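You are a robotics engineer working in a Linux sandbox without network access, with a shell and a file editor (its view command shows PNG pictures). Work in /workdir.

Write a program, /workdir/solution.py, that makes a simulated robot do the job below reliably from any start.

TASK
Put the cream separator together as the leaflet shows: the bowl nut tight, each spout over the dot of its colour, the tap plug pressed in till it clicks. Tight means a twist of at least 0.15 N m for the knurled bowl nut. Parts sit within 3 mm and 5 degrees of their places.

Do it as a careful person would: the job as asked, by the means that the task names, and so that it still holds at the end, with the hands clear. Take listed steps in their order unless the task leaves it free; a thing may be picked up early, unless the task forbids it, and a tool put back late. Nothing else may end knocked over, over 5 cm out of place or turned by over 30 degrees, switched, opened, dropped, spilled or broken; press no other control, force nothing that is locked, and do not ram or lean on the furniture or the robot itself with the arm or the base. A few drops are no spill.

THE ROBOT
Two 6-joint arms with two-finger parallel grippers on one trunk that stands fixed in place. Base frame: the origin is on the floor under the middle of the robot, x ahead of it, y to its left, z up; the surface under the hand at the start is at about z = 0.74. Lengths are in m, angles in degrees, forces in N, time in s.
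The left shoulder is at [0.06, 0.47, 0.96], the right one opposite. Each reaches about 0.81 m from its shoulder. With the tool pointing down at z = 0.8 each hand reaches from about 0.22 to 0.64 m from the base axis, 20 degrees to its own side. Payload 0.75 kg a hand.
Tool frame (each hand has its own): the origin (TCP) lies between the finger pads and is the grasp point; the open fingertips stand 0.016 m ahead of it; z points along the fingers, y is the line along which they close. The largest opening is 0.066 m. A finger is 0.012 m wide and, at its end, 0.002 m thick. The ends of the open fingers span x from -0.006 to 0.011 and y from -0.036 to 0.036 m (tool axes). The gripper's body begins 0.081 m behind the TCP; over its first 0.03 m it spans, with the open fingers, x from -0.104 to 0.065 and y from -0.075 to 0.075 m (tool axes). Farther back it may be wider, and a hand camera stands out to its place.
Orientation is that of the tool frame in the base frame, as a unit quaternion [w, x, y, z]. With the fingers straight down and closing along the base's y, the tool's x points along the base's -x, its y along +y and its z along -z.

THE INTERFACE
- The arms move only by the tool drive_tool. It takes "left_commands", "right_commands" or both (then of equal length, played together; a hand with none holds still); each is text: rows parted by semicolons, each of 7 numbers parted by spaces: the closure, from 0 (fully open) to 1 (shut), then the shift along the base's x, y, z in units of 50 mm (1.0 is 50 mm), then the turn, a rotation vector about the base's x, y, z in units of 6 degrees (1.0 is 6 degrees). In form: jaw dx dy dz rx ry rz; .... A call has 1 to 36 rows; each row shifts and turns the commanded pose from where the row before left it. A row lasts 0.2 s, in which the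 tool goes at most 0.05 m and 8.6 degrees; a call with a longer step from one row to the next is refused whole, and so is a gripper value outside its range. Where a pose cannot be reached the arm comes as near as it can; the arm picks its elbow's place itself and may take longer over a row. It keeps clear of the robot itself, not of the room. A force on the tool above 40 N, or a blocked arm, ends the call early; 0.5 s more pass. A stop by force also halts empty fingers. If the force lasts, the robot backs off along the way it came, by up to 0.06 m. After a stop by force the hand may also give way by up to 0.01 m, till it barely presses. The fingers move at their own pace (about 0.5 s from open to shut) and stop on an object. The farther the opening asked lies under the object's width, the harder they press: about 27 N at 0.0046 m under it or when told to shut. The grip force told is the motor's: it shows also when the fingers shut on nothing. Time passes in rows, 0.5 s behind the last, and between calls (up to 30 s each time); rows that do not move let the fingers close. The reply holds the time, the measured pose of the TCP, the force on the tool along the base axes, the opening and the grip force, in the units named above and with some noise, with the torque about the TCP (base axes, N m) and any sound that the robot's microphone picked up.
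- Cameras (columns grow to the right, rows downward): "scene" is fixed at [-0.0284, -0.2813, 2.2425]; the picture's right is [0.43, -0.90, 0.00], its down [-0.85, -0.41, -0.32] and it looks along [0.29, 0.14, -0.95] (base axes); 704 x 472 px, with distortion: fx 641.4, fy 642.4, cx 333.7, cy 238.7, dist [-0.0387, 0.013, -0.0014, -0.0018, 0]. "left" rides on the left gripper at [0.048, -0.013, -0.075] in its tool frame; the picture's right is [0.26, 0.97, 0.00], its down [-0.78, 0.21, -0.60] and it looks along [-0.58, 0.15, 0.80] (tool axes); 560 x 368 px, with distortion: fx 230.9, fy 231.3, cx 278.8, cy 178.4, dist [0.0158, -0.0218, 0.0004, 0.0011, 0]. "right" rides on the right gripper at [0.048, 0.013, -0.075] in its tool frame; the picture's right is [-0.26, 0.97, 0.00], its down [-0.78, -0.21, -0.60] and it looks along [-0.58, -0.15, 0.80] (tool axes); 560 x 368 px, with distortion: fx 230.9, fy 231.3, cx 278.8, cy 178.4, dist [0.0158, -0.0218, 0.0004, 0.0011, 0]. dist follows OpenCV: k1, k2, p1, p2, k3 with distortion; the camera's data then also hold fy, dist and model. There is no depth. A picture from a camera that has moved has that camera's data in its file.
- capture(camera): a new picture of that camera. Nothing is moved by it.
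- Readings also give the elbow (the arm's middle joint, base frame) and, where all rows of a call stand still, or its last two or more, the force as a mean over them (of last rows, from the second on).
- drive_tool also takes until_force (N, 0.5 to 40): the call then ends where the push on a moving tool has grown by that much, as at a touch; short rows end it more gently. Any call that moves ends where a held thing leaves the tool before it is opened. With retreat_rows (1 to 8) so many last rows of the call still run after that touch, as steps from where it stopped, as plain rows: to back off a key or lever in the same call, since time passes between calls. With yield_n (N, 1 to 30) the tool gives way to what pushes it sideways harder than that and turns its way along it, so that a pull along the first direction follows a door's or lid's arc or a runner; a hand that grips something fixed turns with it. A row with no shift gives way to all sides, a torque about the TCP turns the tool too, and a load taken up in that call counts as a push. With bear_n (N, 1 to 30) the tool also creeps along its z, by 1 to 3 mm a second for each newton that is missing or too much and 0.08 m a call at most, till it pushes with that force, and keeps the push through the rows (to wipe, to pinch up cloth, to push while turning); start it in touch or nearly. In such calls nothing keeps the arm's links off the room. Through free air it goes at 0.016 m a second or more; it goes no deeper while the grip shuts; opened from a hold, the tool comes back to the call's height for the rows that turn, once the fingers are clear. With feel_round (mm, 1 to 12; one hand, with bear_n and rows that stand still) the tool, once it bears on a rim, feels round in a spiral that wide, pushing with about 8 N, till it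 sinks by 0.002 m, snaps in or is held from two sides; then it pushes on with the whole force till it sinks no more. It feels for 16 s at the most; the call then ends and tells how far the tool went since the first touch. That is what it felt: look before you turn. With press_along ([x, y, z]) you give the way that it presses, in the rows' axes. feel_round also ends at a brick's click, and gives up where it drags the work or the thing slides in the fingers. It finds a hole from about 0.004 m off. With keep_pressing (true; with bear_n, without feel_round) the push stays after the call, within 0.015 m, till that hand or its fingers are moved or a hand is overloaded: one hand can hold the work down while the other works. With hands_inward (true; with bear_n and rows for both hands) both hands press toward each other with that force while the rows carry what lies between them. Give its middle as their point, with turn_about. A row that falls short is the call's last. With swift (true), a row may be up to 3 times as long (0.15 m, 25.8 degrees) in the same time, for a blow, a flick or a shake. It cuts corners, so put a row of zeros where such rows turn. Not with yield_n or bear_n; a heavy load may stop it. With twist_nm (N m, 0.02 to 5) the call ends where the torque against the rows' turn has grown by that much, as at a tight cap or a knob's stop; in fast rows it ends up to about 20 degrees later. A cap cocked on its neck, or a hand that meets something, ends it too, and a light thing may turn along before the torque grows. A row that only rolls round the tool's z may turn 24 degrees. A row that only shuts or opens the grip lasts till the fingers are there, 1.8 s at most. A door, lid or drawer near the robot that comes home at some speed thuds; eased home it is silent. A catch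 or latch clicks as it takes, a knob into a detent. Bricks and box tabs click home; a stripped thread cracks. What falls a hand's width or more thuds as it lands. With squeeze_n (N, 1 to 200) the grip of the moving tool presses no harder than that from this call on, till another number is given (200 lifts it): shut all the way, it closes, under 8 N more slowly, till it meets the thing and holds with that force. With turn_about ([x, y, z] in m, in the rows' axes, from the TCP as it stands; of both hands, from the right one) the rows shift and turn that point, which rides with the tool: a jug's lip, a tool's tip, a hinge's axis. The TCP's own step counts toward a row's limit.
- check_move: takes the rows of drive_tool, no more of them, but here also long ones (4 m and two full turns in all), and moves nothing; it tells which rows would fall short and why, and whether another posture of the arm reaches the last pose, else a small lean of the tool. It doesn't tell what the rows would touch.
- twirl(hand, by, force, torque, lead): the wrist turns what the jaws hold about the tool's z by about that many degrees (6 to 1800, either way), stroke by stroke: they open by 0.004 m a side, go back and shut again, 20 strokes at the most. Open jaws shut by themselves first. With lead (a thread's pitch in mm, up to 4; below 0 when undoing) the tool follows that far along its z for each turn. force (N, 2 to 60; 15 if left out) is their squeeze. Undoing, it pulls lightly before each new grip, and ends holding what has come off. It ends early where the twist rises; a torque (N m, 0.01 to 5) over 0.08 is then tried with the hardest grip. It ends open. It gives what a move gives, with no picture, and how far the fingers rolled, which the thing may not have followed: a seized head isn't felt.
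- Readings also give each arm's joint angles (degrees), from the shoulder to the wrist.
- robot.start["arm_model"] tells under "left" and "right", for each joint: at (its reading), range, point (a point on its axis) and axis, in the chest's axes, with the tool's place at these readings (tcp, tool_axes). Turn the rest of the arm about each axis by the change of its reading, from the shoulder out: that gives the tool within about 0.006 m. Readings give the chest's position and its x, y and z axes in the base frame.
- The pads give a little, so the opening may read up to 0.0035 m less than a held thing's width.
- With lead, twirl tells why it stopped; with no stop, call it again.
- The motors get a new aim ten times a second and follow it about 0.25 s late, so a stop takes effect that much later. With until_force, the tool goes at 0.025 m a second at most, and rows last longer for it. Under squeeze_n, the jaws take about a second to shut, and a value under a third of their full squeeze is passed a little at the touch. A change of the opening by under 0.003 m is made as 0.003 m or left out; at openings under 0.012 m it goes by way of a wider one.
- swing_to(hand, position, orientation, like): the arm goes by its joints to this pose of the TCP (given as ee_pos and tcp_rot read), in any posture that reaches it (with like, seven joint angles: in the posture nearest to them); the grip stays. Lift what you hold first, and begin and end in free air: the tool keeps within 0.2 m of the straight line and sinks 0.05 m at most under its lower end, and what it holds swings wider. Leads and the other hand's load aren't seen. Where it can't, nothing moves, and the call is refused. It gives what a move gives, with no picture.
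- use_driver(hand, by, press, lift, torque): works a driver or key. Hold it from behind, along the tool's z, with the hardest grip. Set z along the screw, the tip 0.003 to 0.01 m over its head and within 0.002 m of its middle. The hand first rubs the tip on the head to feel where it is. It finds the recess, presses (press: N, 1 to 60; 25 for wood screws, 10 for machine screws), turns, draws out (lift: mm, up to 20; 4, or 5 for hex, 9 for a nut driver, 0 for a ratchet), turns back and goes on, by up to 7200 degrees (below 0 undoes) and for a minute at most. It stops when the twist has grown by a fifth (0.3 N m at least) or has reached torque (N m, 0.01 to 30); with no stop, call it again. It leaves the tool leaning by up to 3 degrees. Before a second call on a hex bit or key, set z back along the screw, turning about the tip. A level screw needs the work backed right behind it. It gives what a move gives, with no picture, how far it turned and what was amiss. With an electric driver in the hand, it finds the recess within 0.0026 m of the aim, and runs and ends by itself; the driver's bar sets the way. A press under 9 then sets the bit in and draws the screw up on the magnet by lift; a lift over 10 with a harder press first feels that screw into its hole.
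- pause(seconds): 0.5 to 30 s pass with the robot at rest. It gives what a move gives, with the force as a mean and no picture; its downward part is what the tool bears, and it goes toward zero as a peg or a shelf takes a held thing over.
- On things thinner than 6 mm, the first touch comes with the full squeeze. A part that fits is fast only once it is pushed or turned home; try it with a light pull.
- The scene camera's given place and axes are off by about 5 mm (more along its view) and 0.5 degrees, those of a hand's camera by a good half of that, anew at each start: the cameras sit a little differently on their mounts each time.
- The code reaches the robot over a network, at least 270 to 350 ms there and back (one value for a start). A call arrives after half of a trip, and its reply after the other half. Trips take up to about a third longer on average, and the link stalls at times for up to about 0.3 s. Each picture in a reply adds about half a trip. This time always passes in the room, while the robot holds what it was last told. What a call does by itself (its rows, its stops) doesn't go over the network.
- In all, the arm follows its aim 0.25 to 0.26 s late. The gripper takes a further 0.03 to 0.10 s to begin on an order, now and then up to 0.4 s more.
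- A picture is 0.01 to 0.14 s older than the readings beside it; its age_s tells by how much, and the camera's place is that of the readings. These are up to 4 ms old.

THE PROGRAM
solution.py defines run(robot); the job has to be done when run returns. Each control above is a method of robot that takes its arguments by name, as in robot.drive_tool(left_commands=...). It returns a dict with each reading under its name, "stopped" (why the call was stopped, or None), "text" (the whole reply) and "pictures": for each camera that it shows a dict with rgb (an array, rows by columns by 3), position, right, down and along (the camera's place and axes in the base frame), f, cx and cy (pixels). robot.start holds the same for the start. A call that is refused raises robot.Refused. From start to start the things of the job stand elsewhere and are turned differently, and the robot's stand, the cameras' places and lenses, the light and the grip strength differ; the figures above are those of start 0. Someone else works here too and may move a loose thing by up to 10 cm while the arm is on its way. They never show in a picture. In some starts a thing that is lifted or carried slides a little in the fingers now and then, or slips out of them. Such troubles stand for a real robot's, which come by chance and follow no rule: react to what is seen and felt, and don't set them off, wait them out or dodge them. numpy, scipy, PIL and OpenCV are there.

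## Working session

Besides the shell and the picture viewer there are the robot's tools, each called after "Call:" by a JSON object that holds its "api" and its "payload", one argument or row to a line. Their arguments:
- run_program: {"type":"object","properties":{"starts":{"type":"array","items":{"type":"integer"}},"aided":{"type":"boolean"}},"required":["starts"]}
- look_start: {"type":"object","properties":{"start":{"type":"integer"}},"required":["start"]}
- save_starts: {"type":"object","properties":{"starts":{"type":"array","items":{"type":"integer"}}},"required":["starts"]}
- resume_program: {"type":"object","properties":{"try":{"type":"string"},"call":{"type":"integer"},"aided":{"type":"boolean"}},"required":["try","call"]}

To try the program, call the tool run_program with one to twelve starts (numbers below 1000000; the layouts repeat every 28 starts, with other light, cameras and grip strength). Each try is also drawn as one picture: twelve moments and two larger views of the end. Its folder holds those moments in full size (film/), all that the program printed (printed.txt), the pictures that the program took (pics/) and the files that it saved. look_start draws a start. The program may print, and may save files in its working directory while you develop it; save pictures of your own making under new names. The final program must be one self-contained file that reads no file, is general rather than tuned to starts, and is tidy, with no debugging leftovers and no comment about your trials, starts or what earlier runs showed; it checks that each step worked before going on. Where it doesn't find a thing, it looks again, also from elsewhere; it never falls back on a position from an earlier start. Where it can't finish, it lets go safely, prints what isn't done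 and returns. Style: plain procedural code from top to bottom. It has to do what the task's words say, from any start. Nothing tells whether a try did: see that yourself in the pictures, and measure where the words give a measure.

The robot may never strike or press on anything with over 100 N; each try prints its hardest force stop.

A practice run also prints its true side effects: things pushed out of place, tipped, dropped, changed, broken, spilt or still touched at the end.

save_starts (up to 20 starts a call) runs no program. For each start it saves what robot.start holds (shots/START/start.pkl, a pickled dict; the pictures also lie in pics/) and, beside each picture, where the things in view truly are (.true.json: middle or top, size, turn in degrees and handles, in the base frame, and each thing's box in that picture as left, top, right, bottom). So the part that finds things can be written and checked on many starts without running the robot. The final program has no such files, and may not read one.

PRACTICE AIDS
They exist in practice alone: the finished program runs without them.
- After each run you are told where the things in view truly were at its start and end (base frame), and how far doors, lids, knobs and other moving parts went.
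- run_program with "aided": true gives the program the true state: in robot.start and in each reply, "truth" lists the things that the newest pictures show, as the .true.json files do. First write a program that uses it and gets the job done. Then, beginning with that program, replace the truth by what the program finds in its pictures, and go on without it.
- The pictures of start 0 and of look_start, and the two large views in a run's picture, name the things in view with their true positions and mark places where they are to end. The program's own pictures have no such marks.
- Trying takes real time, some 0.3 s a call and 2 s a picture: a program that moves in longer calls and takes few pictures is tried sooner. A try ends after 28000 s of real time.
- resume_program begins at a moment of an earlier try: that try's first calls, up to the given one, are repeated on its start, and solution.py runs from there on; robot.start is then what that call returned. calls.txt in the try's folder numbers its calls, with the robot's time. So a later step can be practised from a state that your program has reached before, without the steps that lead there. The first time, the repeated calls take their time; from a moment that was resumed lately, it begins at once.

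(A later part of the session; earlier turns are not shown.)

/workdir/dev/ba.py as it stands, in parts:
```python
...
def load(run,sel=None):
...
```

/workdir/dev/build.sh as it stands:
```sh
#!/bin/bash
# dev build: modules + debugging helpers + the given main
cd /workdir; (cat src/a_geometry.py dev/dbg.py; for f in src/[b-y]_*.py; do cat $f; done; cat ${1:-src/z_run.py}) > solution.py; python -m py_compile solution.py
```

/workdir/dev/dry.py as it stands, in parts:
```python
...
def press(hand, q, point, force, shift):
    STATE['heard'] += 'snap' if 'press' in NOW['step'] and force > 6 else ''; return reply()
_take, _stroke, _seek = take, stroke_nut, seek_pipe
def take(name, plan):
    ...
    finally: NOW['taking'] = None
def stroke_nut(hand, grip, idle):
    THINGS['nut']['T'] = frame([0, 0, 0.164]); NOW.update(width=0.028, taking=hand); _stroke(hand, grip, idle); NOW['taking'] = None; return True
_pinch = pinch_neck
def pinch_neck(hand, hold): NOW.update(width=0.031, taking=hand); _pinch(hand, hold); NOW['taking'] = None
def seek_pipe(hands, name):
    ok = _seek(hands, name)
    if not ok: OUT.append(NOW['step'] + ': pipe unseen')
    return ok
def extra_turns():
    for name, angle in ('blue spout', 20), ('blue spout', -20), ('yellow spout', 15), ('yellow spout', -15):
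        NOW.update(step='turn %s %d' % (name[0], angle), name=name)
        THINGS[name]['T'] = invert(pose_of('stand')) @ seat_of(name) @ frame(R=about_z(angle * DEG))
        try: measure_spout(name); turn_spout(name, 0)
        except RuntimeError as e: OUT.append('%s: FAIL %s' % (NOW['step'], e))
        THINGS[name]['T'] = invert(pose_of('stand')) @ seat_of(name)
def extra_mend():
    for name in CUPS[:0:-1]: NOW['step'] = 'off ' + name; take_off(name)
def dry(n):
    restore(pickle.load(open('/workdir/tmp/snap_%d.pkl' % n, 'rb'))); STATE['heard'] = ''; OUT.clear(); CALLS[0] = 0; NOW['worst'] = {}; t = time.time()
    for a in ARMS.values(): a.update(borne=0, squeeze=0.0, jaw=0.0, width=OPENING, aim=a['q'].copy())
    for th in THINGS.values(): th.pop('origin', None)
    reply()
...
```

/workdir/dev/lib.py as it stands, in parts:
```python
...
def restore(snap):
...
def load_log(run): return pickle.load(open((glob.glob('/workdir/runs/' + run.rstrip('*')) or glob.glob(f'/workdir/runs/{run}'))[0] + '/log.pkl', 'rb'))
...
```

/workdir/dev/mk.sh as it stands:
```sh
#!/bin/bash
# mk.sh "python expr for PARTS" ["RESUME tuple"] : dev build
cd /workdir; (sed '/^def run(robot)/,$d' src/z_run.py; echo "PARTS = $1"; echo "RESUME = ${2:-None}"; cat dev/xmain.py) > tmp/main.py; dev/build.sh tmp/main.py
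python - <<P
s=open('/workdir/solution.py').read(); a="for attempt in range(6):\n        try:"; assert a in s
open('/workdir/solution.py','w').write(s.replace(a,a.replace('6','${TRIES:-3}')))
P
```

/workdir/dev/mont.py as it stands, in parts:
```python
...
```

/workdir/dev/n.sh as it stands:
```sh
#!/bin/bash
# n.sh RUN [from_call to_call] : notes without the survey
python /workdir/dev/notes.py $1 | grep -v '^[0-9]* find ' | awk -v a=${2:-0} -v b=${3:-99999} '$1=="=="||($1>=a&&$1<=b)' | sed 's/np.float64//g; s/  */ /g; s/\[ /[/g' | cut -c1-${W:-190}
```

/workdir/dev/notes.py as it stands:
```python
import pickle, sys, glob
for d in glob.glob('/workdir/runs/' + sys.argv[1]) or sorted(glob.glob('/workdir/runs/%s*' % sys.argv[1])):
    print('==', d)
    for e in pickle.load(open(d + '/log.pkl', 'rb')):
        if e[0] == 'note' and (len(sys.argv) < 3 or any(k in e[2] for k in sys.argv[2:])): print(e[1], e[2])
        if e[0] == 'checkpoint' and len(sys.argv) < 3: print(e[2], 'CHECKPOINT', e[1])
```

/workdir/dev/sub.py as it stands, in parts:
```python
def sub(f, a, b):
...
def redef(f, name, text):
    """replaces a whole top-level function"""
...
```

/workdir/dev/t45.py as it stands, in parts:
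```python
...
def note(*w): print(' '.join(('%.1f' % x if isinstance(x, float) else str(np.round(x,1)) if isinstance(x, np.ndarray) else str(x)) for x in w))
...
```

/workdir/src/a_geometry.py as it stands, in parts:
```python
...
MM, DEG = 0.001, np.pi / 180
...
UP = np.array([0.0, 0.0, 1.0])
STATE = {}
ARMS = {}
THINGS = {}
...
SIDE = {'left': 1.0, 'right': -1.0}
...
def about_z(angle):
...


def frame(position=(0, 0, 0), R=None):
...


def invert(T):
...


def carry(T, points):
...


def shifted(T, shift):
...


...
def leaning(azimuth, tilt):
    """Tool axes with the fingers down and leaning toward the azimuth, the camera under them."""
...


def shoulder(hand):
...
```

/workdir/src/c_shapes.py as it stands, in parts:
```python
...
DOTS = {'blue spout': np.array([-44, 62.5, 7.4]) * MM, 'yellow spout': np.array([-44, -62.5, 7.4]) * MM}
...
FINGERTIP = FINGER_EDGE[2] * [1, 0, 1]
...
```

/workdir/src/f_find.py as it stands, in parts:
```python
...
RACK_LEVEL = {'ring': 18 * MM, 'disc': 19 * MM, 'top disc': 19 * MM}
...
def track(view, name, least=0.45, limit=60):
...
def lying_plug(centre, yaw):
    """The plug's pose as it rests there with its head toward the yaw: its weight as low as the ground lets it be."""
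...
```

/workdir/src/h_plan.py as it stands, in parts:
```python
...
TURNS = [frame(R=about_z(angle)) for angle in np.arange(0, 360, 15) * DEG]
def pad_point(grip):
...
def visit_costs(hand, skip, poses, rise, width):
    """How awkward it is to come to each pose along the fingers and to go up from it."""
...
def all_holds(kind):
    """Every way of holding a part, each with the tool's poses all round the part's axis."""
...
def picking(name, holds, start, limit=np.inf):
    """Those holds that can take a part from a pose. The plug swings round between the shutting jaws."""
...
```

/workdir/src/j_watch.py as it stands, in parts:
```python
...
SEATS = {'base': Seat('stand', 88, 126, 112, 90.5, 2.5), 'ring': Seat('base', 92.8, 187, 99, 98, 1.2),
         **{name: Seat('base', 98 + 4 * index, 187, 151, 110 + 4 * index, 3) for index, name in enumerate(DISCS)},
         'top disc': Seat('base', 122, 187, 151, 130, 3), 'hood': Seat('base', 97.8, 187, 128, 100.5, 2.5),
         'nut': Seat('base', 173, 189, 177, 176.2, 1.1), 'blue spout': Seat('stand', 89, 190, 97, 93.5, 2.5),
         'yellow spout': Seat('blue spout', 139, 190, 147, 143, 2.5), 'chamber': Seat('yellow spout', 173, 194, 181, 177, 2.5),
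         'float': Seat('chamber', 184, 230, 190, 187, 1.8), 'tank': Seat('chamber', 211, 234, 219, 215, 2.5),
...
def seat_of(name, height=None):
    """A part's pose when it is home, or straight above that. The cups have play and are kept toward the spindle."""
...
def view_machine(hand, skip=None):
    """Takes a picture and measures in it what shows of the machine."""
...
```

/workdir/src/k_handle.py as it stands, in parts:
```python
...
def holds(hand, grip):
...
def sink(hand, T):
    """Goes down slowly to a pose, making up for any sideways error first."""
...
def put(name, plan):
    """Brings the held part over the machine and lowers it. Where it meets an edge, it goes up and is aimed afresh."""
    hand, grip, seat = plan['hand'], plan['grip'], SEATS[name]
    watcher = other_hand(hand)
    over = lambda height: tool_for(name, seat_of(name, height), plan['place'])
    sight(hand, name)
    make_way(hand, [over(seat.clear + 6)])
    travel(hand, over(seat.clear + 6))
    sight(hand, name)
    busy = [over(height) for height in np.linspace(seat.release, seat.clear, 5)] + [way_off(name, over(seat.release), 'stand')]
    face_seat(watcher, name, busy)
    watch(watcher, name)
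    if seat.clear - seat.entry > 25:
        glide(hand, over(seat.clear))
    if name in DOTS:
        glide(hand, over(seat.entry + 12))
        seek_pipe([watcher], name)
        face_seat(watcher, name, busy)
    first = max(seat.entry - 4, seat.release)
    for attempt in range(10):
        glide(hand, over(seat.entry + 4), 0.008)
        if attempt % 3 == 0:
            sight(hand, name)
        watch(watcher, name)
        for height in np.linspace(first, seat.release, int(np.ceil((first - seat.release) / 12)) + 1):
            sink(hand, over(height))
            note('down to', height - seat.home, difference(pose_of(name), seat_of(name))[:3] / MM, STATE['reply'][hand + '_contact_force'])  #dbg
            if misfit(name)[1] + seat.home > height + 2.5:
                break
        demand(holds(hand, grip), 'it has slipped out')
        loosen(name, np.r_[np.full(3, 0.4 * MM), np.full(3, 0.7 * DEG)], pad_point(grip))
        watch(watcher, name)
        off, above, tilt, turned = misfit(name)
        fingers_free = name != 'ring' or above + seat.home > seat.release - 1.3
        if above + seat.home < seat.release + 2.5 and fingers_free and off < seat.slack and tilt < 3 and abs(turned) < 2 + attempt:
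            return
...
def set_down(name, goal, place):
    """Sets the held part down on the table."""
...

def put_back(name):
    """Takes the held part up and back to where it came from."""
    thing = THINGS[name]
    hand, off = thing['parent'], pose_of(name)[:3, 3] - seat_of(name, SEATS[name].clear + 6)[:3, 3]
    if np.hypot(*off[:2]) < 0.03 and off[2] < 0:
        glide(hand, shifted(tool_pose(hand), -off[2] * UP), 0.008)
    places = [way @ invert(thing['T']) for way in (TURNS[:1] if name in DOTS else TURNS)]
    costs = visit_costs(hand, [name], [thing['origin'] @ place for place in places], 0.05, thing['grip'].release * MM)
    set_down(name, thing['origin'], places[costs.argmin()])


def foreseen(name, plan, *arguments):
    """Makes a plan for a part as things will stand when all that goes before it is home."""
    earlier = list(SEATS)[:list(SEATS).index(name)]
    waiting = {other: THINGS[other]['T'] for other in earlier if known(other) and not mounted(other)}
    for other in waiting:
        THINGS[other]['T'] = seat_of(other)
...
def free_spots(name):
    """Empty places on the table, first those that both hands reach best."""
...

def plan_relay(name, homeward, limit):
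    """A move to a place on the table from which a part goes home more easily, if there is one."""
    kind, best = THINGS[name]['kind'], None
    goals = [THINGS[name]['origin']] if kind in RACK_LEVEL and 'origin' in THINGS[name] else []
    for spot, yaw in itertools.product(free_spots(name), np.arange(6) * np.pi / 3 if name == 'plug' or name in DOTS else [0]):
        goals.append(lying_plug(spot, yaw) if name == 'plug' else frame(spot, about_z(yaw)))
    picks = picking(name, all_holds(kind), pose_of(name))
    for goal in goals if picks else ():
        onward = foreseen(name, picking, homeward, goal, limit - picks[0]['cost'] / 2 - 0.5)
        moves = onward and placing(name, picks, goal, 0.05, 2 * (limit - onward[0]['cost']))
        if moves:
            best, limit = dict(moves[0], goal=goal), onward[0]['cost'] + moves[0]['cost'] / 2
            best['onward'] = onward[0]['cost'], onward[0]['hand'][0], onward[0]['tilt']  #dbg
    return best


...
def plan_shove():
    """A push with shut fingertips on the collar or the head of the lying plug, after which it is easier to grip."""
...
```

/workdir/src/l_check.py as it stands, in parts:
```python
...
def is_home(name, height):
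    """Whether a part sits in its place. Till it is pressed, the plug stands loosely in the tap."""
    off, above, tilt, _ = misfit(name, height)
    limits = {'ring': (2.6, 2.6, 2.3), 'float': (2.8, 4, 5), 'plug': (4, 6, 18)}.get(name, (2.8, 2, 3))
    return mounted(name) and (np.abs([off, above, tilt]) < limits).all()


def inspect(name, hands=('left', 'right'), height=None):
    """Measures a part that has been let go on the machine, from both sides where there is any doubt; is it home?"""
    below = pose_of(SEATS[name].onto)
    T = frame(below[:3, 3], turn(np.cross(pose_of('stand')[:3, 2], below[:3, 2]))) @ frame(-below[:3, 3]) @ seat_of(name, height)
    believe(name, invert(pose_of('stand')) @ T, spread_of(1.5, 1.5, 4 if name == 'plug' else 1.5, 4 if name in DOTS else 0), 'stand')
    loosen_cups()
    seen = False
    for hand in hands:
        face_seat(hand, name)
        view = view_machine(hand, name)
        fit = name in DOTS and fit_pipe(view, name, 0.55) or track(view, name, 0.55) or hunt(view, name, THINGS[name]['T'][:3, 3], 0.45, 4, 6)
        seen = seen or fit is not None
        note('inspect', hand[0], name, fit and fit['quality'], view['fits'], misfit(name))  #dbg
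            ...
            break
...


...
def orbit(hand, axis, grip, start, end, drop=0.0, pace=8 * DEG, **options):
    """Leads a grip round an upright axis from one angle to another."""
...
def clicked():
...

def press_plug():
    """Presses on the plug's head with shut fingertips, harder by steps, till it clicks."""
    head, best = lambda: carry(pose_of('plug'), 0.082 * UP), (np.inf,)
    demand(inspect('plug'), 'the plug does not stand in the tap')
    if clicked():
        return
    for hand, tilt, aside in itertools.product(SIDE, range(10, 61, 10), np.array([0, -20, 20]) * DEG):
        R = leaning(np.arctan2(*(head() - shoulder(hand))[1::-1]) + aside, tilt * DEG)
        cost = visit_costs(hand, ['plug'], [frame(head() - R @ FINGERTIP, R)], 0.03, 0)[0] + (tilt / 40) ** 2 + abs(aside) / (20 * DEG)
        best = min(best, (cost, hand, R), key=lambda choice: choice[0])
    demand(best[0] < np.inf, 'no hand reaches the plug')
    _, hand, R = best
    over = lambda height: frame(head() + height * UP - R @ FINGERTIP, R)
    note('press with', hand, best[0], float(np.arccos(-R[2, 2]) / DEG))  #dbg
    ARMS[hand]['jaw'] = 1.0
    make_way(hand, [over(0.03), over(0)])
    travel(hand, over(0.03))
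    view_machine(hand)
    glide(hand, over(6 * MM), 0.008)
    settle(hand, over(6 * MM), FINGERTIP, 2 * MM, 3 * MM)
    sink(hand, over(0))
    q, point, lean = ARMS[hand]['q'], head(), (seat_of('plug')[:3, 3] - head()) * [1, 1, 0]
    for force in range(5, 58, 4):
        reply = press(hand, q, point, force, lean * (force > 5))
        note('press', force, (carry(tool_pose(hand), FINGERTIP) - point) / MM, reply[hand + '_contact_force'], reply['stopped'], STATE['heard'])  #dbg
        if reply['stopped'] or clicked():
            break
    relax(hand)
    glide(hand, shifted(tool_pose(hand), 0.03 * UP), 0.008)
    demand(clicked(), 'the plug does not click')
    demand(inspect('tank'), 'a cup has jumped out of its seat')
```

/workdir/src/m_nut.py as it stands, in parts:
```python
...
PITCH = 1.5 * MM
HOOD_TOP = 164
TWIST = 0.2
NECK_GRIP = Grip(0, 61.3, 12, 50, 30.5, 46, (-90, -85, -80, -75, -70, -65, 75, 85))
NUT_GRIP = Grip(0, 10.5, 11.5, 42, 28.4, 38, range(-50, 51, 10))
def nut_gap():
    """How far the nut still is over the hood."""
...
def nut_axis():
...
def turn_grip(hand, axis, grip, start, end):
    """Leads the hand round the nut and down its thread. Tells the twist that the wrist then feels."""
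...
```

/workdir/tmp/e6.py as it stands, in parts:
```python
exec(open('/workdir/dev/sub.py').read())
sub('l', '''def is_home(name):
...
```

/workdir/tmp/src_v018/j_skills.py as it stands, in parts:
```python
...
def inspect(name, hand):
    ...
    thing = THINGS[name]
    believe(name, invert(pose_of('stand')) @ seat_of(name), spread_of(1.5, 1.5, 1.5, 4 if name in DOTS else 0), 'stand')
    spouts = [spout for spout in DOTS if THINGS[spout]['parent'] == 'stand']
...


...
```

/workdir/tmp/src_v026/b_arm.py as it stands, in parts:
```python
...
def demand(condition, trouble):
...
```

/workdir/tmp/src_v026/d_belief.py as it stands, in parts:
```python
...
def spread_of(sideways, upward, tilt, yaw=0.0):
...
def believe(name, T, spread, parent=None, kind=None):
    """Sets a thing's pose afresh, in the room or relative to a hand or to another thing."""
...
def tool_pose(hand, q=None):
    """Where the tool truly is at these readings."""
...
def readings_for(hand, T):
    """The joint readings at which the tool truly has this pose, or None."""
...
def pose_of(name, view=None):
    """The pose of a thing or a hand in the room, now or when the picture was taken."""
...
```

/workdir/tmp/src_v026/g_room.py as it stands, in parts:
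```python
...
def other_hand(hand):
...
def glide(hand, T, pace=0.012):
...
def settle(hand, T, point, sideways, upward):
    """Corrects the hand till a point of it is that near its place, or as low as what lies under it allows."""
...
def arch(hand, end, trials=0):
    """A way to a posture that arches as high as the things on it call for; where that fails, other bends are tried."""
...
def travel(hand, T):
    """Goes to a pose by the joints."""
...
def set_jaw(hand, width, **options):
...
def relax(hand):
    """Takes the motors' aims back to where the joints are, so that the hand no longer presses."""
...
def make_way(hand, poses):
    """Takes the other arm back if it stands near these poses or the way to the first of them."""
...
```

```bash
cd /workdir; cp -r src tmp/src_v027; cat > tmp/e.py <<'E'
exec(open('/workdir/dev/sub.py').read())
redef('l', 'press_plug', '''def press_plug():
    """Presses on the plug's head with shut fingertips, harder by steps and keeping it upright, till it clicks."""
    if clicked():
        return
    believe('plug', invert(pose_of('stand')) @ seat_of('plug'), spread_of(0.8, 1, 1.5), 'stand')
    head, best = lambda: carry(pose_of('plug'), 0.082 * UP), (np.inf,)
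    for hand, tilt, aside in itertools.product(SIDE, range(10, 61, 10), np.array([0, -20, 20]) * DEG):
        R = leaning(np.arctan2(*(head() - shoulder(hand))[1::-1]) + aside, tilt * DEG)
        cost = visit_costs(hand, ['plug'], [frame(head() - R @ FINGERTIP, R)], 0.03, 0)[0] + (tilt / 40) ** 2 + abs(aside) / (20 * DEG)
        best = min(best, (cost, hand, R), key=lambda choice: choice[0])
    demand(best[0] < np.inf, 'no hand reaches the plug')
    _, hand, R = best
    over = lambda height: frame(head() + height * UP - R @ FINGERTIP, R)
    note('press with', hand, best[0], float(np.arccos(-R[2, 2]) / DEG))  #dbg
    ARMS[hand]['jaw'] = 1.0
    make_way(hand, [over(0.03), over(0)])
    travel(hand, over(0.03))
    demand(track(view_machine(hand, 'plug'), 'plug'), 'the plug does not stand in the tap')
    glide(hand, over(6 * MM), 0.008)
    settle(hand, over(6 * MM), FINGERTIP, 2 * MM, 3 * MM)
    sink(hand, over(0))
    q, touch, shift = ARMS[hand]['q'], carry(tool_pose(hand), FINGERTIP), np.zeros(3)
    for force in range(5, 58, 4):
        reply = press(hand, q, touch, force, shift)
        drift = carry(tool_pose(hand), FINGERTIP) - touch
        note('press', force, drift / MM, reply[hand + '_contact_force'], reply['stopped'], STATE['heard'])  #dbg
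        if reply['stopped'] or clicked() or np.abs(drift).max() > 10 * MM:
            break
        shift -= 0.7 * drift * [1, 1, 0]
    relax(hand)
    glide(hand, shifted(tool_pose(hand), 0.03 * UP), 0.008)
    demand(clicked(), 'the plug does not click')
    demand(inspect('tank'), 'a cup has jumped out of its seat')
''')
sub('l', "spread_of(1.5, 1.5, 4 if name == 'plug' else 1.5, 4 if name in DOTS else 0)", "spread_of(1.5, 1.5, 1.5, 4 if name in DOTS else 0)")
sub('l', "'plug': (4, 6, 18)", "'plug': (4, 6, 9)")
sub('k', """    first = max(seat.entry - 4, seat.release)
    for attempt in range(10):
""", """    for attempt in range(10):
        firmer = min(attempt, 4)
        first = max(seat.entry - 4 - firmer, seat.release)
""")
sub('k', "> height + 2.5:", "> height + 2.5 + firmer / 2:")
sub('k', 'it goes up and is aimed afresh."""', 'it goes up, is aimed afresh and pushed a little harder."""')
E
python tmp/e.py; cat dev/t29.py | head -30; cat dev/t45.py; W=170 dev/n.sh 027_start33 | grep -A14 ' push ' | head -40
```

```text
# top view of a layout with free spots
exec(open('/workdir/dev/lib.py').read())
ims=[]
for n in sys.argv[1].split(','):
    restore(pickle.load(open('/workdir/tmp/snap_%s.pkl'%n,'rb')))
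    S=0.55; im=np.full((int(620*S),int(1250*S),3),255,np.uint8)
    px=lambda p:(int((0.6-p[1])*1000*S),int((0.8-p[0])*1000*S))
    for back,half in furniture():
        T=invert(back); c=carry(T,np.array([[1,1,-1],[1,-1,-1],[-1,-1,-1],[-1,1,-1]])*half)
        cv2.polylines(im,[np.array([px(p) for p in c])],True,(150,150,150))
    for name in THINGS:
        if not known(name): continue
        T=pose_of(name)
        if name=='plug': cv2.line(im,px(T[:3,3]),px(carry(T,0.082*UP)),(0,0,255),3); cv2.circle(im,px(carry(T,0.073*UP)),6,(0,0,0),-1)
        else:
            cv2.circle(im,px(T[:3,3]),int(footprint(name)[1]*1000*S),(200,100,0),1); cv2.putText(im,name[:3],px(T[:3,3]+[0,0.02,0]),0,0.35,(0,0,0))
        if name in DOTS: cv2.line(im,px(T[:3,3]),px(carry(T,[0.117,0,0])),(200,100,0),2)
    for name in list(SEATS)[:11]: believe(name,invert(pose_of('stand'))@seat_of(name),np.zeros(6),'stand')
    for i,s in enumerate(free_spots('plug')): cv2.putText(im,str(i),px(s),0,0.45,(0,160,0))
    cv2.putText(im,n,(5,20),0,0.7,(0,0,0),2); ims.append(im)
mont(ims,2,'/workdir/tmp/m.png')
exec(open('/workdir/dev/lib.py').read())
def note(*w): print(' '.join(('%.1f' % x if isinstance(x, float) else str(np.round(x,1)) if isinstance(x, np.ndarray) else str(x)) for x in w))
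for n in sys.argv[1].split(','):
    restore(pickle.load(open('/workdir/tmp/snap_%s.pkl'%n,'rb'))); s=pose_of('stand')[:3,3]
    for name in list(SEATS)[:11]: believe(name,invert(pose_of('stand'))@seat_of(name),np.zeros(6),'stand')
    for k in range(3):
        t=time.time(); P=picking('plug',all_holds('plug'),pose_of('plug'))
        print('==',n,'tip',((pose_of('plug')[:3,3]-s)*1000).round(),'head',((carry(pose_of('plug'),.073*UP)-s)*1000).round(),[(h['hand'][0],h['grip'].height,h['tilt'],round(float(h['cost']),1)) for h in P[:2]],'%.1fs'%(time.time()-t))
        if P: break
        try: p=plan_shove()
        except RuntimeError as e: print(e); break
        print(p['hand'],p['cost'],p['poses'][0][:3,:3].round(2).T.tolist(),'%.0fs'%(time.time()-t)); THINGS['plug']['T']=p['goal']
310 push left 21.46 [41.5 11.1 0. ] [28.2 -71.2 -64.3]
318 search plug left [380. 100. 1000.]
318 plug score 0.89 [567.5 -102.5 756.7] [-1. 0. 0.1]
318 found plug [608.4 -102.5 753.3]
318 DONE bring the plug within reach 
318 CHECKPOINT 5 bring the plug within reach
318 plan blue spout right 25 1.33
320 take look blue spout 0.71 [-0.1 1.1 0.1 0. 0.2 0.2]
322 take look blue spout 0.63 [0. 0.1 -0. -0. 0. -0. ]
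324 closed [0.7 -0.1 0.1] after [0.4 -0. 0.3] width 4.90 30.90
326 sight blue spout 0.70 moved [0.8 -0.3 0.1 -0. 0.2 -0.5] [None, None, None, None] w 4.90
329 sight blue spout 0.72 moved [0.2 -0.2 0.4 0.2 0.1 -0.1] [None, None, None, None] w 4.90
329 post left 23 7
331 watch l blue spout 0.77 [0.75, None, 0.85, 0.62] [3.4 105.3 0.5 -0. ] [4.9 105.6 0.3 -0.2]
334 pipe l blue spout 0.00 0.81 (0.63, 52, 33.9)
```

```bash
cd /workdir; OMP_NUM_THREADS=1 python dev/t29.py 5,13; python - <<'E'
import cv2, glob
a = cv2.imread('/workdir/tmp/m.png')
f = sorted(glob.glob('/workdir/runs/027_start33/film/*'))
print(f[:3], len(f), a.shape)
b = cv2.imread(f[0]); c = cv2.imread(f[-1])
import numpy as np
w = a.shape[1] // 2
row = np.hstack([cv2.resize(x, (w, int(x.shape[0] * w / x.shape[1]))) for x in (b, c)])
cv2.imwrite('/workdir/tmp/m.png', np.vstack([a[:, :row.shape[1]], row]))
E
```

```text
['/workdir/runs/027_start33/film/00_0s.png', '/workdir/runs/027_start33/film/01_25s.png', '/workdir/runs/027_start33/film/02_102s.png'] 12 (341, 1374, 3)
```

View /workdir/tmp/m.png

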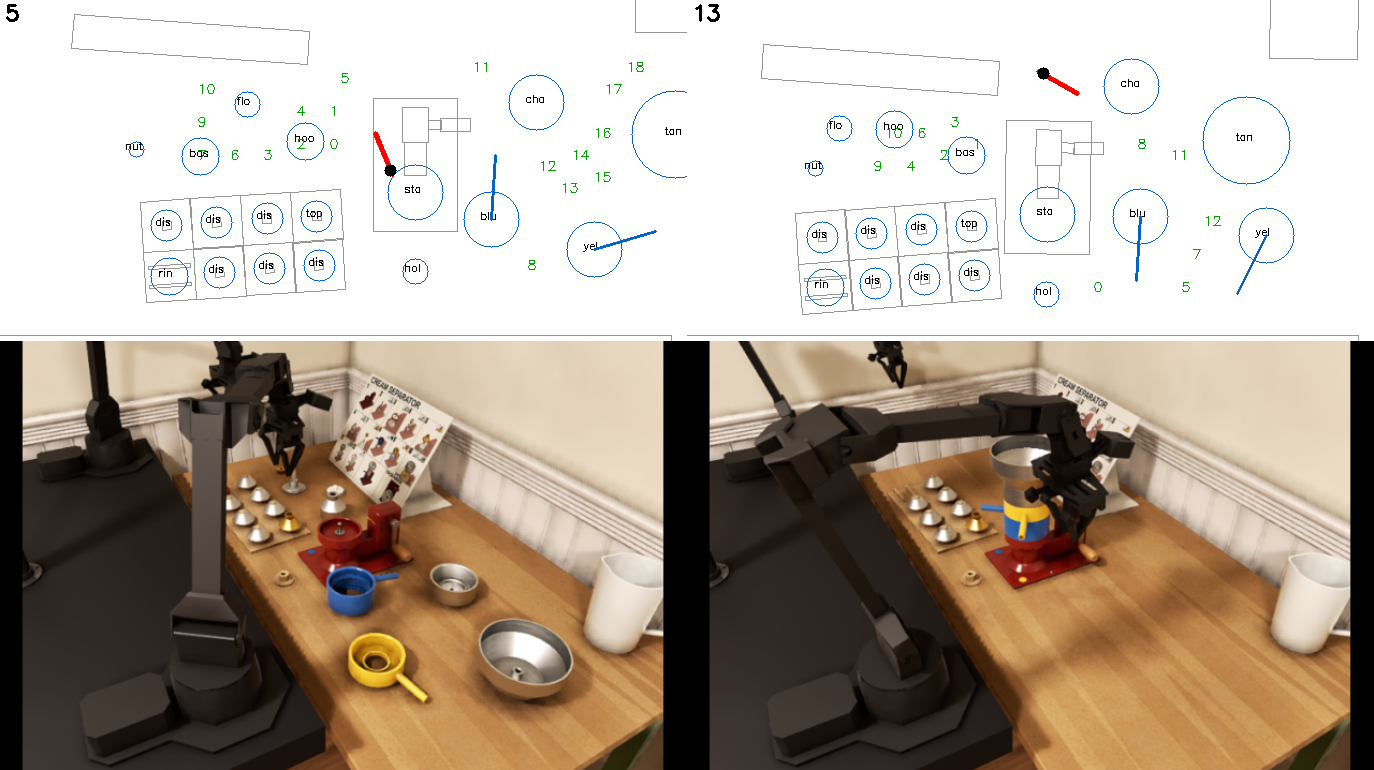

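```bash
cd /workdir; cat > dev/t53.py <<'E'
exec(open('/workdir/dev/lib.py').read())
def note(*w): print('  ', ' '.join(('%.1f' % x if isinstance(x, float) else str(np.round(x,2)) if isinstance(x, np.ndarray) else str(x)) for x in w))
L = load_log('027_start33')
for stage in (0, 11):
    restore([e for e in L if e[0] == 'checkpoint' and e[1] == 'survey'][0][3]); s = pose_of('stand')[:3, 3]
    for name in list(SEATS)[:stage]: believe(name, invert(pose_of('stand')) @ seat_of(name), np.zeros(6), 'stand')
    P = picking('plug', all_holds('plug'), pose_of('plug'))
    print('== stage', stage, 'stand', (s * 1000).round(), 'tip', ((pose_of('plug')[:3,3]-s)*1000).round(), 'head', ((carry(pose_of('plug'),.073*UP)-s)*1000).round(), [(h['hand'][0],h['grip'].height,h['tilt'],round(float(h['cost']),1)) for h in P[:2]])
    t = time.time(); p = plan_shove(); print(time.time() - t)
print([ (e[1]['call'], e[1]['true'].get('tap plug')) for e in L if e[0] == 'reply' and e[1].get('true') and e[1]['true'].get('tap plug') and e[1]['call'] in (2, 3, 10, 20, 312, 313, 314, 315, 316, 317)])
E
OMP_NUM_THREADS=1 python dev/t53.py
```

```text
== stage 0 stand [ 451. -155.  740.] tip [106.  74.  13.] head [39. 46. 19.] [('r', 16, 90, 11.9)]
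   shove option 1 [0.97 0.26] 0.0 left 19.1 21.0
8.104515075683594
== stage 11 stand [ 451. -155.  740.] tip [106.  74.  13.] head [39. 46. 19.] []
   shove option 1 [0.97 0.26] 0.0 left 18.7 21.0
   shove option 1 [0.87 0.5 ] 0.0 left 17.7 29.4
   shove option 1 [0.71 0.71] 0.0 left 6.9 29.4
   shove option 1 [0.71 0.71] 0.1 left 8.1 -1.9
18.574947834014893
[]
```

```bash
cd /workdir; for s in 28 32 33 36 38 41 46 51 52 53 54 55; do echo -n "$s: "; W=400 dev/n.sh 027_start$s | awk '$2=="stroke"{a=b;b=$0} $2=="tight"{print a; print b}' | sed 's/.*None *//' | tr '\n' ' '; echo; done
```

```text
28: [0.03, 0.06, 0.06, 0.01, -0.01, -0.0, 0.11, 0.04] [0.02, 0.03, 0.07, 0.23, 0.27] [0.02, 0.03, 0.07, 0.23, 0.27] [0.41, 0.5] 
32: [0.07, 0.01, 0.02, -0.01, -0.01, 0.06, 0.01, 0.05] [0.09, 0.05, 0.05, 0.19, 0.35, 0.27] 
33: [0.07, 0.06, 0.04, -0.08, 0.0, 0.1, 0.15, 0.2] [0.28, 0.33] 
36: [0.02, 0.08, 0.1, -0.02, -0.0, 0.14, -0.01, 0.01] [0.03, 0.06, 0.01, 0.02, -0.01, 0.14, 0.23, 0.32] 
38: [0.05, 0.03, 0.05, -0.01, 0.02, 0.05, 0.09, 0.02] [0.06, 0.04, 0.07, 0.21, 0.24] 
41: [-0.0, 0.05, 0.05, 0.05, -0.02, 0.03, 0.05, 0.04] [0.04, 0.03, 0.13, 0.06, 0.18, 0.36, 0.42] 
46: [0.02, 0.06, 0.01, 0.05, 0.03, 0.03, 0.02, 0.02] [0.03, 0.01, 0.26, 0.37] 
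51: [0.12, 0.13, 0.15, 0.06, -0.05, -0.05, 0.04] [0.25, 0.24] 
52: [0.09, 0.04, 0.06, 0.04, 0.03, 0.02, 0.06, 0.11] [0.02, 0.03, 0.11, 0.15, 0.22, 0.36] 
53: [-0.04, -0.01, 0.02, -0.02, -0.03, 0.07, 0.03, 0.15] [0.15, 0.34, 0.37] [0.15, 0.34, 0.37] [0.39, 0.31] [0.39, 0.31] [0.45, 0.35] 
54: [0.04, 0.04, 0.04, 0.01, -0.06, 0.09] [0.12, 0.44, 0.44] 
55: [-0.0, 0.02, 0.07, 0.06, 0.08, 0.01, -0.02, -0.0] [0.06, 0.08, 0.08, 0.02, 0.07, 0.07, 0.2, 0.2] 
```

```bash
cd /workdir; ls runs/027_start55 | head; python - <<'E'
import pickle
L = pickle.load(open('/workdir/runs/027_start55/log.pkl', 'rb'))
for e in L:
    if e[0] == 'picture' and e[4]:
        t = e[4]; t = t['things'] if isinstance(t, dict) else t
        n = [x for x in t if 'nut' in x['name']]
        if n and n[0].get('foot_top_z', [0])[0] > 0.85: last = (e[5], n[0], e[4].keys() if isinstance(e[4], dict) else None)
print(last)
E
for s in 55 51 38 28; do W=200 dev/n.sh 027_start$s | awk '$2=="stroke"{a=b;b=$1} $2=="tight"{print a,$1; exit}' | while read a b; do python - <<E
import pickle
L = pickle.load(open('/workdir/runs/027_start$s/log.pkl', 'rb'))
out=[]
for e in L:
    if e[0]=='reply' and $a-1<=e[1]['call']<=$b-4 and e[1].get('true'):
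        t=e[1]['true']; out.append('%d:%s'%(e[1]['call'], ','.join('%d'%t[k][3] if k in t else '-' for k in ('knurled bowl nut','bowl hood','bowl base'))))
print($s,' '.join(out))
E
done; done
```

```text
calls.txt
film
film.png
log.pkl
pics
printed.txt
solution.py
(482, {'name': 'knurled bowl nut', 'centre': [0.405, -0.15, 0.91], 'size': [0.029, 0.029, 0.013], 'yaw': -7.0, 'tilt': 0, 'foot_top_z': [0.904, 0.917]}, None)
55 222:145,117,-61 223:126,117,-61 224:126,117,-62 225:126,117,-61 227:126,117,-61 228:108,117,-61 229:89,118,-61 230:71,118,-61 231:52,118,-61 232:34,118,-61 233:16,118,-62 234:-2,118,-62 235:-9,118,-62 236:-10,117,-62 238:-10,117,-62 240:-10,117,-62
51 242:-33,-145,-40 243:-52,-145,-40 244:-52,-145,-40 245:-52,-145,-40 247:-52,-145,-40 248:-69,-145,-41 249:-77,-146,-41 250:-77,-146,-41 252:-77,-146,-41 254:-77,-146,-41
38 269:-19,164,-157 270:-38,164,-156 271:-38,164,-156 272:-37,164,-156 274:-37,164,-156 275:-55,164,-156 276:-69,164,-156 277:-80,164,-156 278:-97,164,-156 279:-104,164,-156 280:-104,164,-156 282:-104,164,-156 284:-104,164,-156
28 227:135,-119,-92 228:116,-119,-92 229:116,-119,-92 230:116,-119,-92 232:116,-119,-92 233:114,-119,-92 234:95,-119,-92 235:76,-119,-92 236:57,-119,-93 237:38,-118,-92 238:30,-118,-92 239:30,-118,-92 241:30,-118,-92 243:30,-118,-92
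```

```bash
cd /workdir; cat > tmp/e.py <<'E'
exec(open('/workdir/dev/sub.py').read())
sub('m', 'TWIST = 0.2\n', 'TIGHT = 0.15\n')
redef('m', 'stroke_nut', '''def stroke_nut(hand, grip, idle):
    """Grips the nut, turns it on and goes back. It is tight when, for some steps running, the twist beyond the idle one is well over TIGHT."""
    axis, angle, surplus = nut_axis(), 0, 0
    settle(hand, axis @ grip, pad_point(NUT_GRIP), 1.3 * MM, 1.2 * MM)
    set_jaw(hand, 0)
    demand(holds(hand, NUT_GRIP), 'the grip missed it')
    rises = []  #dbg
    for (end, idle_twist), further in itertools.product(idle if nut_gap() < 3.5 * MM else idle[-1:], (0, 6 * DEG, 12 * DEG)):
        if surplus < 0.2 and (surplus or not further):
            twist, angle = turn_grip(hand, axis, grip, angle, end - further) - idle_twist, end - further
            rises.append(twist)  #dbg
            surplus = surplus + min(twist - TIGHT, 0.15) if twist > TIGHT else 0
    note('stroke', angle / DEG, 'gap', nut_gap() / MM, 'torque', twist, 'w', ARMS[hand]['width'] / MM, 'hold', ARMS[other_hand(hand)]['width'] / MM, ARMS[other_hand(hand)]['squeeze'], None, STATE['heard'], np.round(rises, 2).tolist())  #dbg
    set_jaw(hand, NUT_GRIP.release * MM)
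    drop = np.clip(nut_gap(), 0, -PITCH * angle / (2 * np.pi))
    THINGS['nut']['T'] = shifted(THINGS['nut']['T'], -drop * UP)
    if surplus < 0.2:
        back = orbit(hand, axis, grip, angle, 0, drop)
        demand(not back['stopped'], back['stopped'])
    return surplus >= 0.2
''')
redef('k', 'put_back', '''def put_back(name):
    """Takes the held part up and back to where it came from or, if there is no way there, to an empty place."""
    thing = THINGS[name]
    hand, off = thing['parent'], pose_of(name)[:3, 3] - seat_of(name, SEATS[name].clear + 6)[:3, 3]
    if np.hypot(*off[:2]) < 0.03 and off[2] < 0:
        glide(hand, shifted(tool_pose(hand), -off[2] * UP), 0.008)
    places = [way @ invert(thing['T']) for way in (TURNS[:1] if name in DOTS else TURNS)]
    for goal in [thing['origin']] + resting_places(name):
        costs = visit_costs(hand, [name], [goal @ place for place in places], 0.05, thing['grip'].release * MM)
        over = shifted(goal @ places[costs.argmin()], 0.05 * UP)
        if (goal is thing['origin'] or costs.min() < np.inf) and readings_for(hand, over) is not None:
            make_way(hand, [over])
            if arch(hand, readings_for(hand, over), 300)[1] < 20 * MM:
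                return set_down(name, goal, places[costs.argmin()])
    raise RuntimeError('there is no place to set down the ' + name)
''')
sub('k', '''def plan_relay(name, homeward, limit):
    """A move to a place on the table from which a part goes home more easily, if there is one."""
    kind, best = THINGS[name]['kind'], None
    goals = [THINGS[name]['origin']] if kind in RACK_LEVEL and 'origin' in THINGS[name] else []
    for spot, yaw in itertools.product(free_spots(name), np.arange(6) * np.pi / 3 if name == 'plug' or name in DOTS else [0]):
        goals.append(lying_plug(spot, yaw) if name == 'plug' else frame(spot, about_z(yaw)))
    picks = picking(name, all_holds(kind), pose_of(name))
    for goal in goals if picks else ():
''', '''def resting_places(name):
    """Poses in which a part could be left on the table, or on the rack where it came from."""
    goals = [THINGS[name]['origin']] if THINGS[name]['kind'] in RACK_LEVEL and 'origin' in THINGS[name] else []
    for spot, yaw in itertools.product(free_spots(name), np.arange(6) * np.pi / 3 if name == 'plug' or name in DOTS else [0]):
        goals.append(lying_plug(spot, yaw) if name == 'plug' else frame(spot, about_z(yaw)))
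    return goals


def plan_relay(name, homeward, limit):
    """A move to a place on the table from which a part goes home more easily, if there is one."""
    picks, best = picking(name, all_holds(THINGS[name]['kind']), pose_of(name)), None
    for goal in resting_places(name) if picks else ():
''')
E
python tmp/e.py; cat dev/dry.py | head -70; (OMP_NUM_THREADS=1 timeout 550 python dev/dry.py "2" > tmp/d1.txt 2>&1 & OMP_NUM_THREADS=1 timeout 550 python dev/dry.py "5" > tmp/d2.txt 2>&1; wait); tail -5 tmp/d1.txt tmp/d2.txt | cut -c1-600
```

```text
# dry.py "n,n" [v] [cups] : the whole job with a perfect arm and stubbed vision
exec(open('/workdir/dev/lib.py').read())
import traceback; _grip()
OUT = []; NOW = {'step': '', 'width': 0.0, 'worst': {}}
VERB = 'v' in sys.argv
def reply():
    STATE['reply'] = {'stopped': None, 'time': 0, **{h + k: np.zeros(3) for h in SIDE for k in ('_contact_force', '_wrist_torque')}}
    return dict(STATE['reply'])
def send(hand, aims, **o):
    CALLS[0] += 1
    a = ARMS[hand]; a['width'] = max(OPENING * (1 - a['jaw']), NOW['width'] if held_by(hand) or NOW.get('taking') == hand else 0); return reply()
def follow(hand, path, rest=1, free=True, **o):
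    send(hand, []); a = ARMS[hand]
    skip = [NOW.get('name')] + (['hood', 'nut'] if 'tight' in NOW['step'] else [])
    room = min(gaps([tool_pose(hand, q) for q in path], hand_balls(a['width']), skip).min(), gaps([forearm_pose(hand, q) for q in path], FOREARM_BALLS).min())
    gap = arms_apart(hand, path, [ARMS[other_hand(hand)]['q']]).min()
    caller = [f.name for f in traceback.extract_stack() if f.name not in ('follow', 'move', 'glide', 'send')][-2:]
    if room < -1.5 * MM or gap < (0 if 'tight' in NOW['step'] else 8 * MM): OUT.append('%s: %s %s room %.0f apart %.0f' % (NOW['step'], hand[0], '>'.join(caller), room / MM, gap / MM))
    a['q'] = path[-1].copy(); a['aim'] = path[-1].copy(); return reply()
def photograph(hand): CALLS[0] += 1; return blank_view(hand, ARMS[hand]['q'], ARMS[hand]['width'])
def fit_pose(view, name, edges=None, limit=60):
    T = predict(view, name)[0]
    if T[2, 3] < -0.1: return None
    p = visible_edges(view, THINGS[name]['kind'], T)[0]; free = uncovered(view, name, carry(T, p)); p = p[free]
    if len(p) < 12: return None
    return {'T': T, 'prior': T, 'quality': 0.8, 'surprise': 0, 'shown': free.mean(), 'count': len(p), 'outlying': np.ones((np.hypot(p[:, 0], p[:, 1]) > 0.065).sum())}
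def absorb(*a): pass
def truth_of(*a): return ""
def hunt(view, name, *a): return track(view, name)
def track_neighbours(*a): pass
def view_machine(hand, skip=None): return dict(photograph(hand), fits=[])
def track_lying_plug(view): return track(view, 'plug')
def pipe_yaw(*a): return 0.0, 0.8
def record(*a): pass
def search(name, views=()): OUT.append(NOW['step'] + ': SEARCH ' + name); THINGS[name]['lost'] = False; return True
def note(*w):
    text = ' '.join(('%.1f' % x if isinstance(x, float) else str(np.round(x)) if isinstance(x, np.ndarray) else str(x)) for x in w)
    if VERB and w[0] in ('no post', 'watch', 'plan', 'relay', 'post', 'strokes', 'press with', 'take off', 'turn spout', 'draw out', 'push'): print('   ', text[:150])
    if w[0] == 'no post' or w[0] == 'watch' and w[3] is None and not NOW['worst'].get((NOW['step'], 'w')): OUT.append(NOW['step'] + ': ' + text[:20]); NOW['worst'][NOW['step'], 'w'] = 1
    if w[0] == 'plan' and w[4] > 7 or w[0] == 'press with' and w[2] > 7: OUT.append(text[:60])
    if w[0] == 'push': OUT.append(text[:30])
    if w[0] == 'relay': OUT.append('relay %s %.1f>%.1f' % (w[1], w[5], w[6][0]))
def press(hand, q, point, force, shift):
    STATE['heard'] += 'snap' if 'press' in NOW['step'] and force > 6 else ''; return reply()
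_take, _stroke, _seek = take, stroke_nut, seek_pipe
def take(name, plan):
    NOW.update(name=name, width=plan['grip'].width * MM, taking=plan['hand'])
    try: _take(name, plan)
    finally: NOW['taking'] = None
def stroke_nut(hand, grip, idle):
    THINGS['nut']['T'] = frame([0, 0, 0.164]); NOW.update(width=0.028, taking=hand); _stroke(hand, grip, idle); NOW['taking'] = None; return True
_pinch = pinch_neck
def pinch_neck(hand, hold): NOW.update(width=0.031, taking=hand); _pinch(hand, hold); NOW['taking'] = None
def seek_pipe(hands, name):
    ok = _seek(hands, name)
    if not ok: OUT.append(NOW['step'] + ': pipe unseen')
    return ok
def extra_turns():
    for name, angle in ('blue spout', 20), ('blue spout', -20), ('yellow spout', 15), ('yellow spout', -15):
        NOW.update(step='turn %s %d' % (name[0], angle), name=name)
        THINGS[name]['T'] = invert(pose_of('stand')) @ seat_of(name) @ frame(R=about_z(angle * DEG))
        try: measure_spout(name); turn_spout(name, 0)
        except RuntimeError as e: OUT.append('%s: FAIL %s' % (NOW['step'], e))
        THINGS[name]['T'] = invert(pose_of('stand')) @ seat_of(name)
def extra_mend():
    for name in CUPS[:0:-1]: NOW['step'] = 'off ' + name; take_off(name)
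def dry(n):
    restore(pickle.load(open('/workdir/tmp/snap_%d.pkl' % n, 'rb'))); STATE['heard'] = ''; OUT.clear(); CALLS[0] = 0; NOW['worst'] = {}; t = time.time()
    for a in ARMS.values(): a.update(borne=0, squeeze=0.0, jaw=0.0, width=OPENING, aim=a['q'].copy())
    for th in THINGS.values(): th.pop('origin', None)tail: option used in invalid context -- 5
```

```bash
cd /workdir; for f in tmp/d1.txt tmp/d2.txt; do tail -n 5 $f | cut -c1-600; done; grep -c resting_places src/k_handle.py; grep -n 'TIGHT' src/m_nut.py | head -3
```

```text
2 (438 calls 73s) tighten nut: r stroke_nut>orbit room 13 apart -0
5 (480 calls 135s) push left 6.7 [30. 30.  0.] [  | bring plug w: SEARCH plug | relay plug 4.7>3.5 | relay float 1.0>0.7
3
5:TIGHT = 0.15
83:    """Grips the nut, turns it on and goes back. It is tight when, for some steps running, the twist beyond the idle one is well over TIGHT."""
93:            surplus = surplus + min(twist - TIGHT, 0.15) if twist > TIGHT else 0
```

```bash
cd /workdir; TRIES=6 dev/mk.sh "list(SEATS)"; python -c "import ast;ast.parse(open('solution.py').read())"
```

```text
(no output)
```

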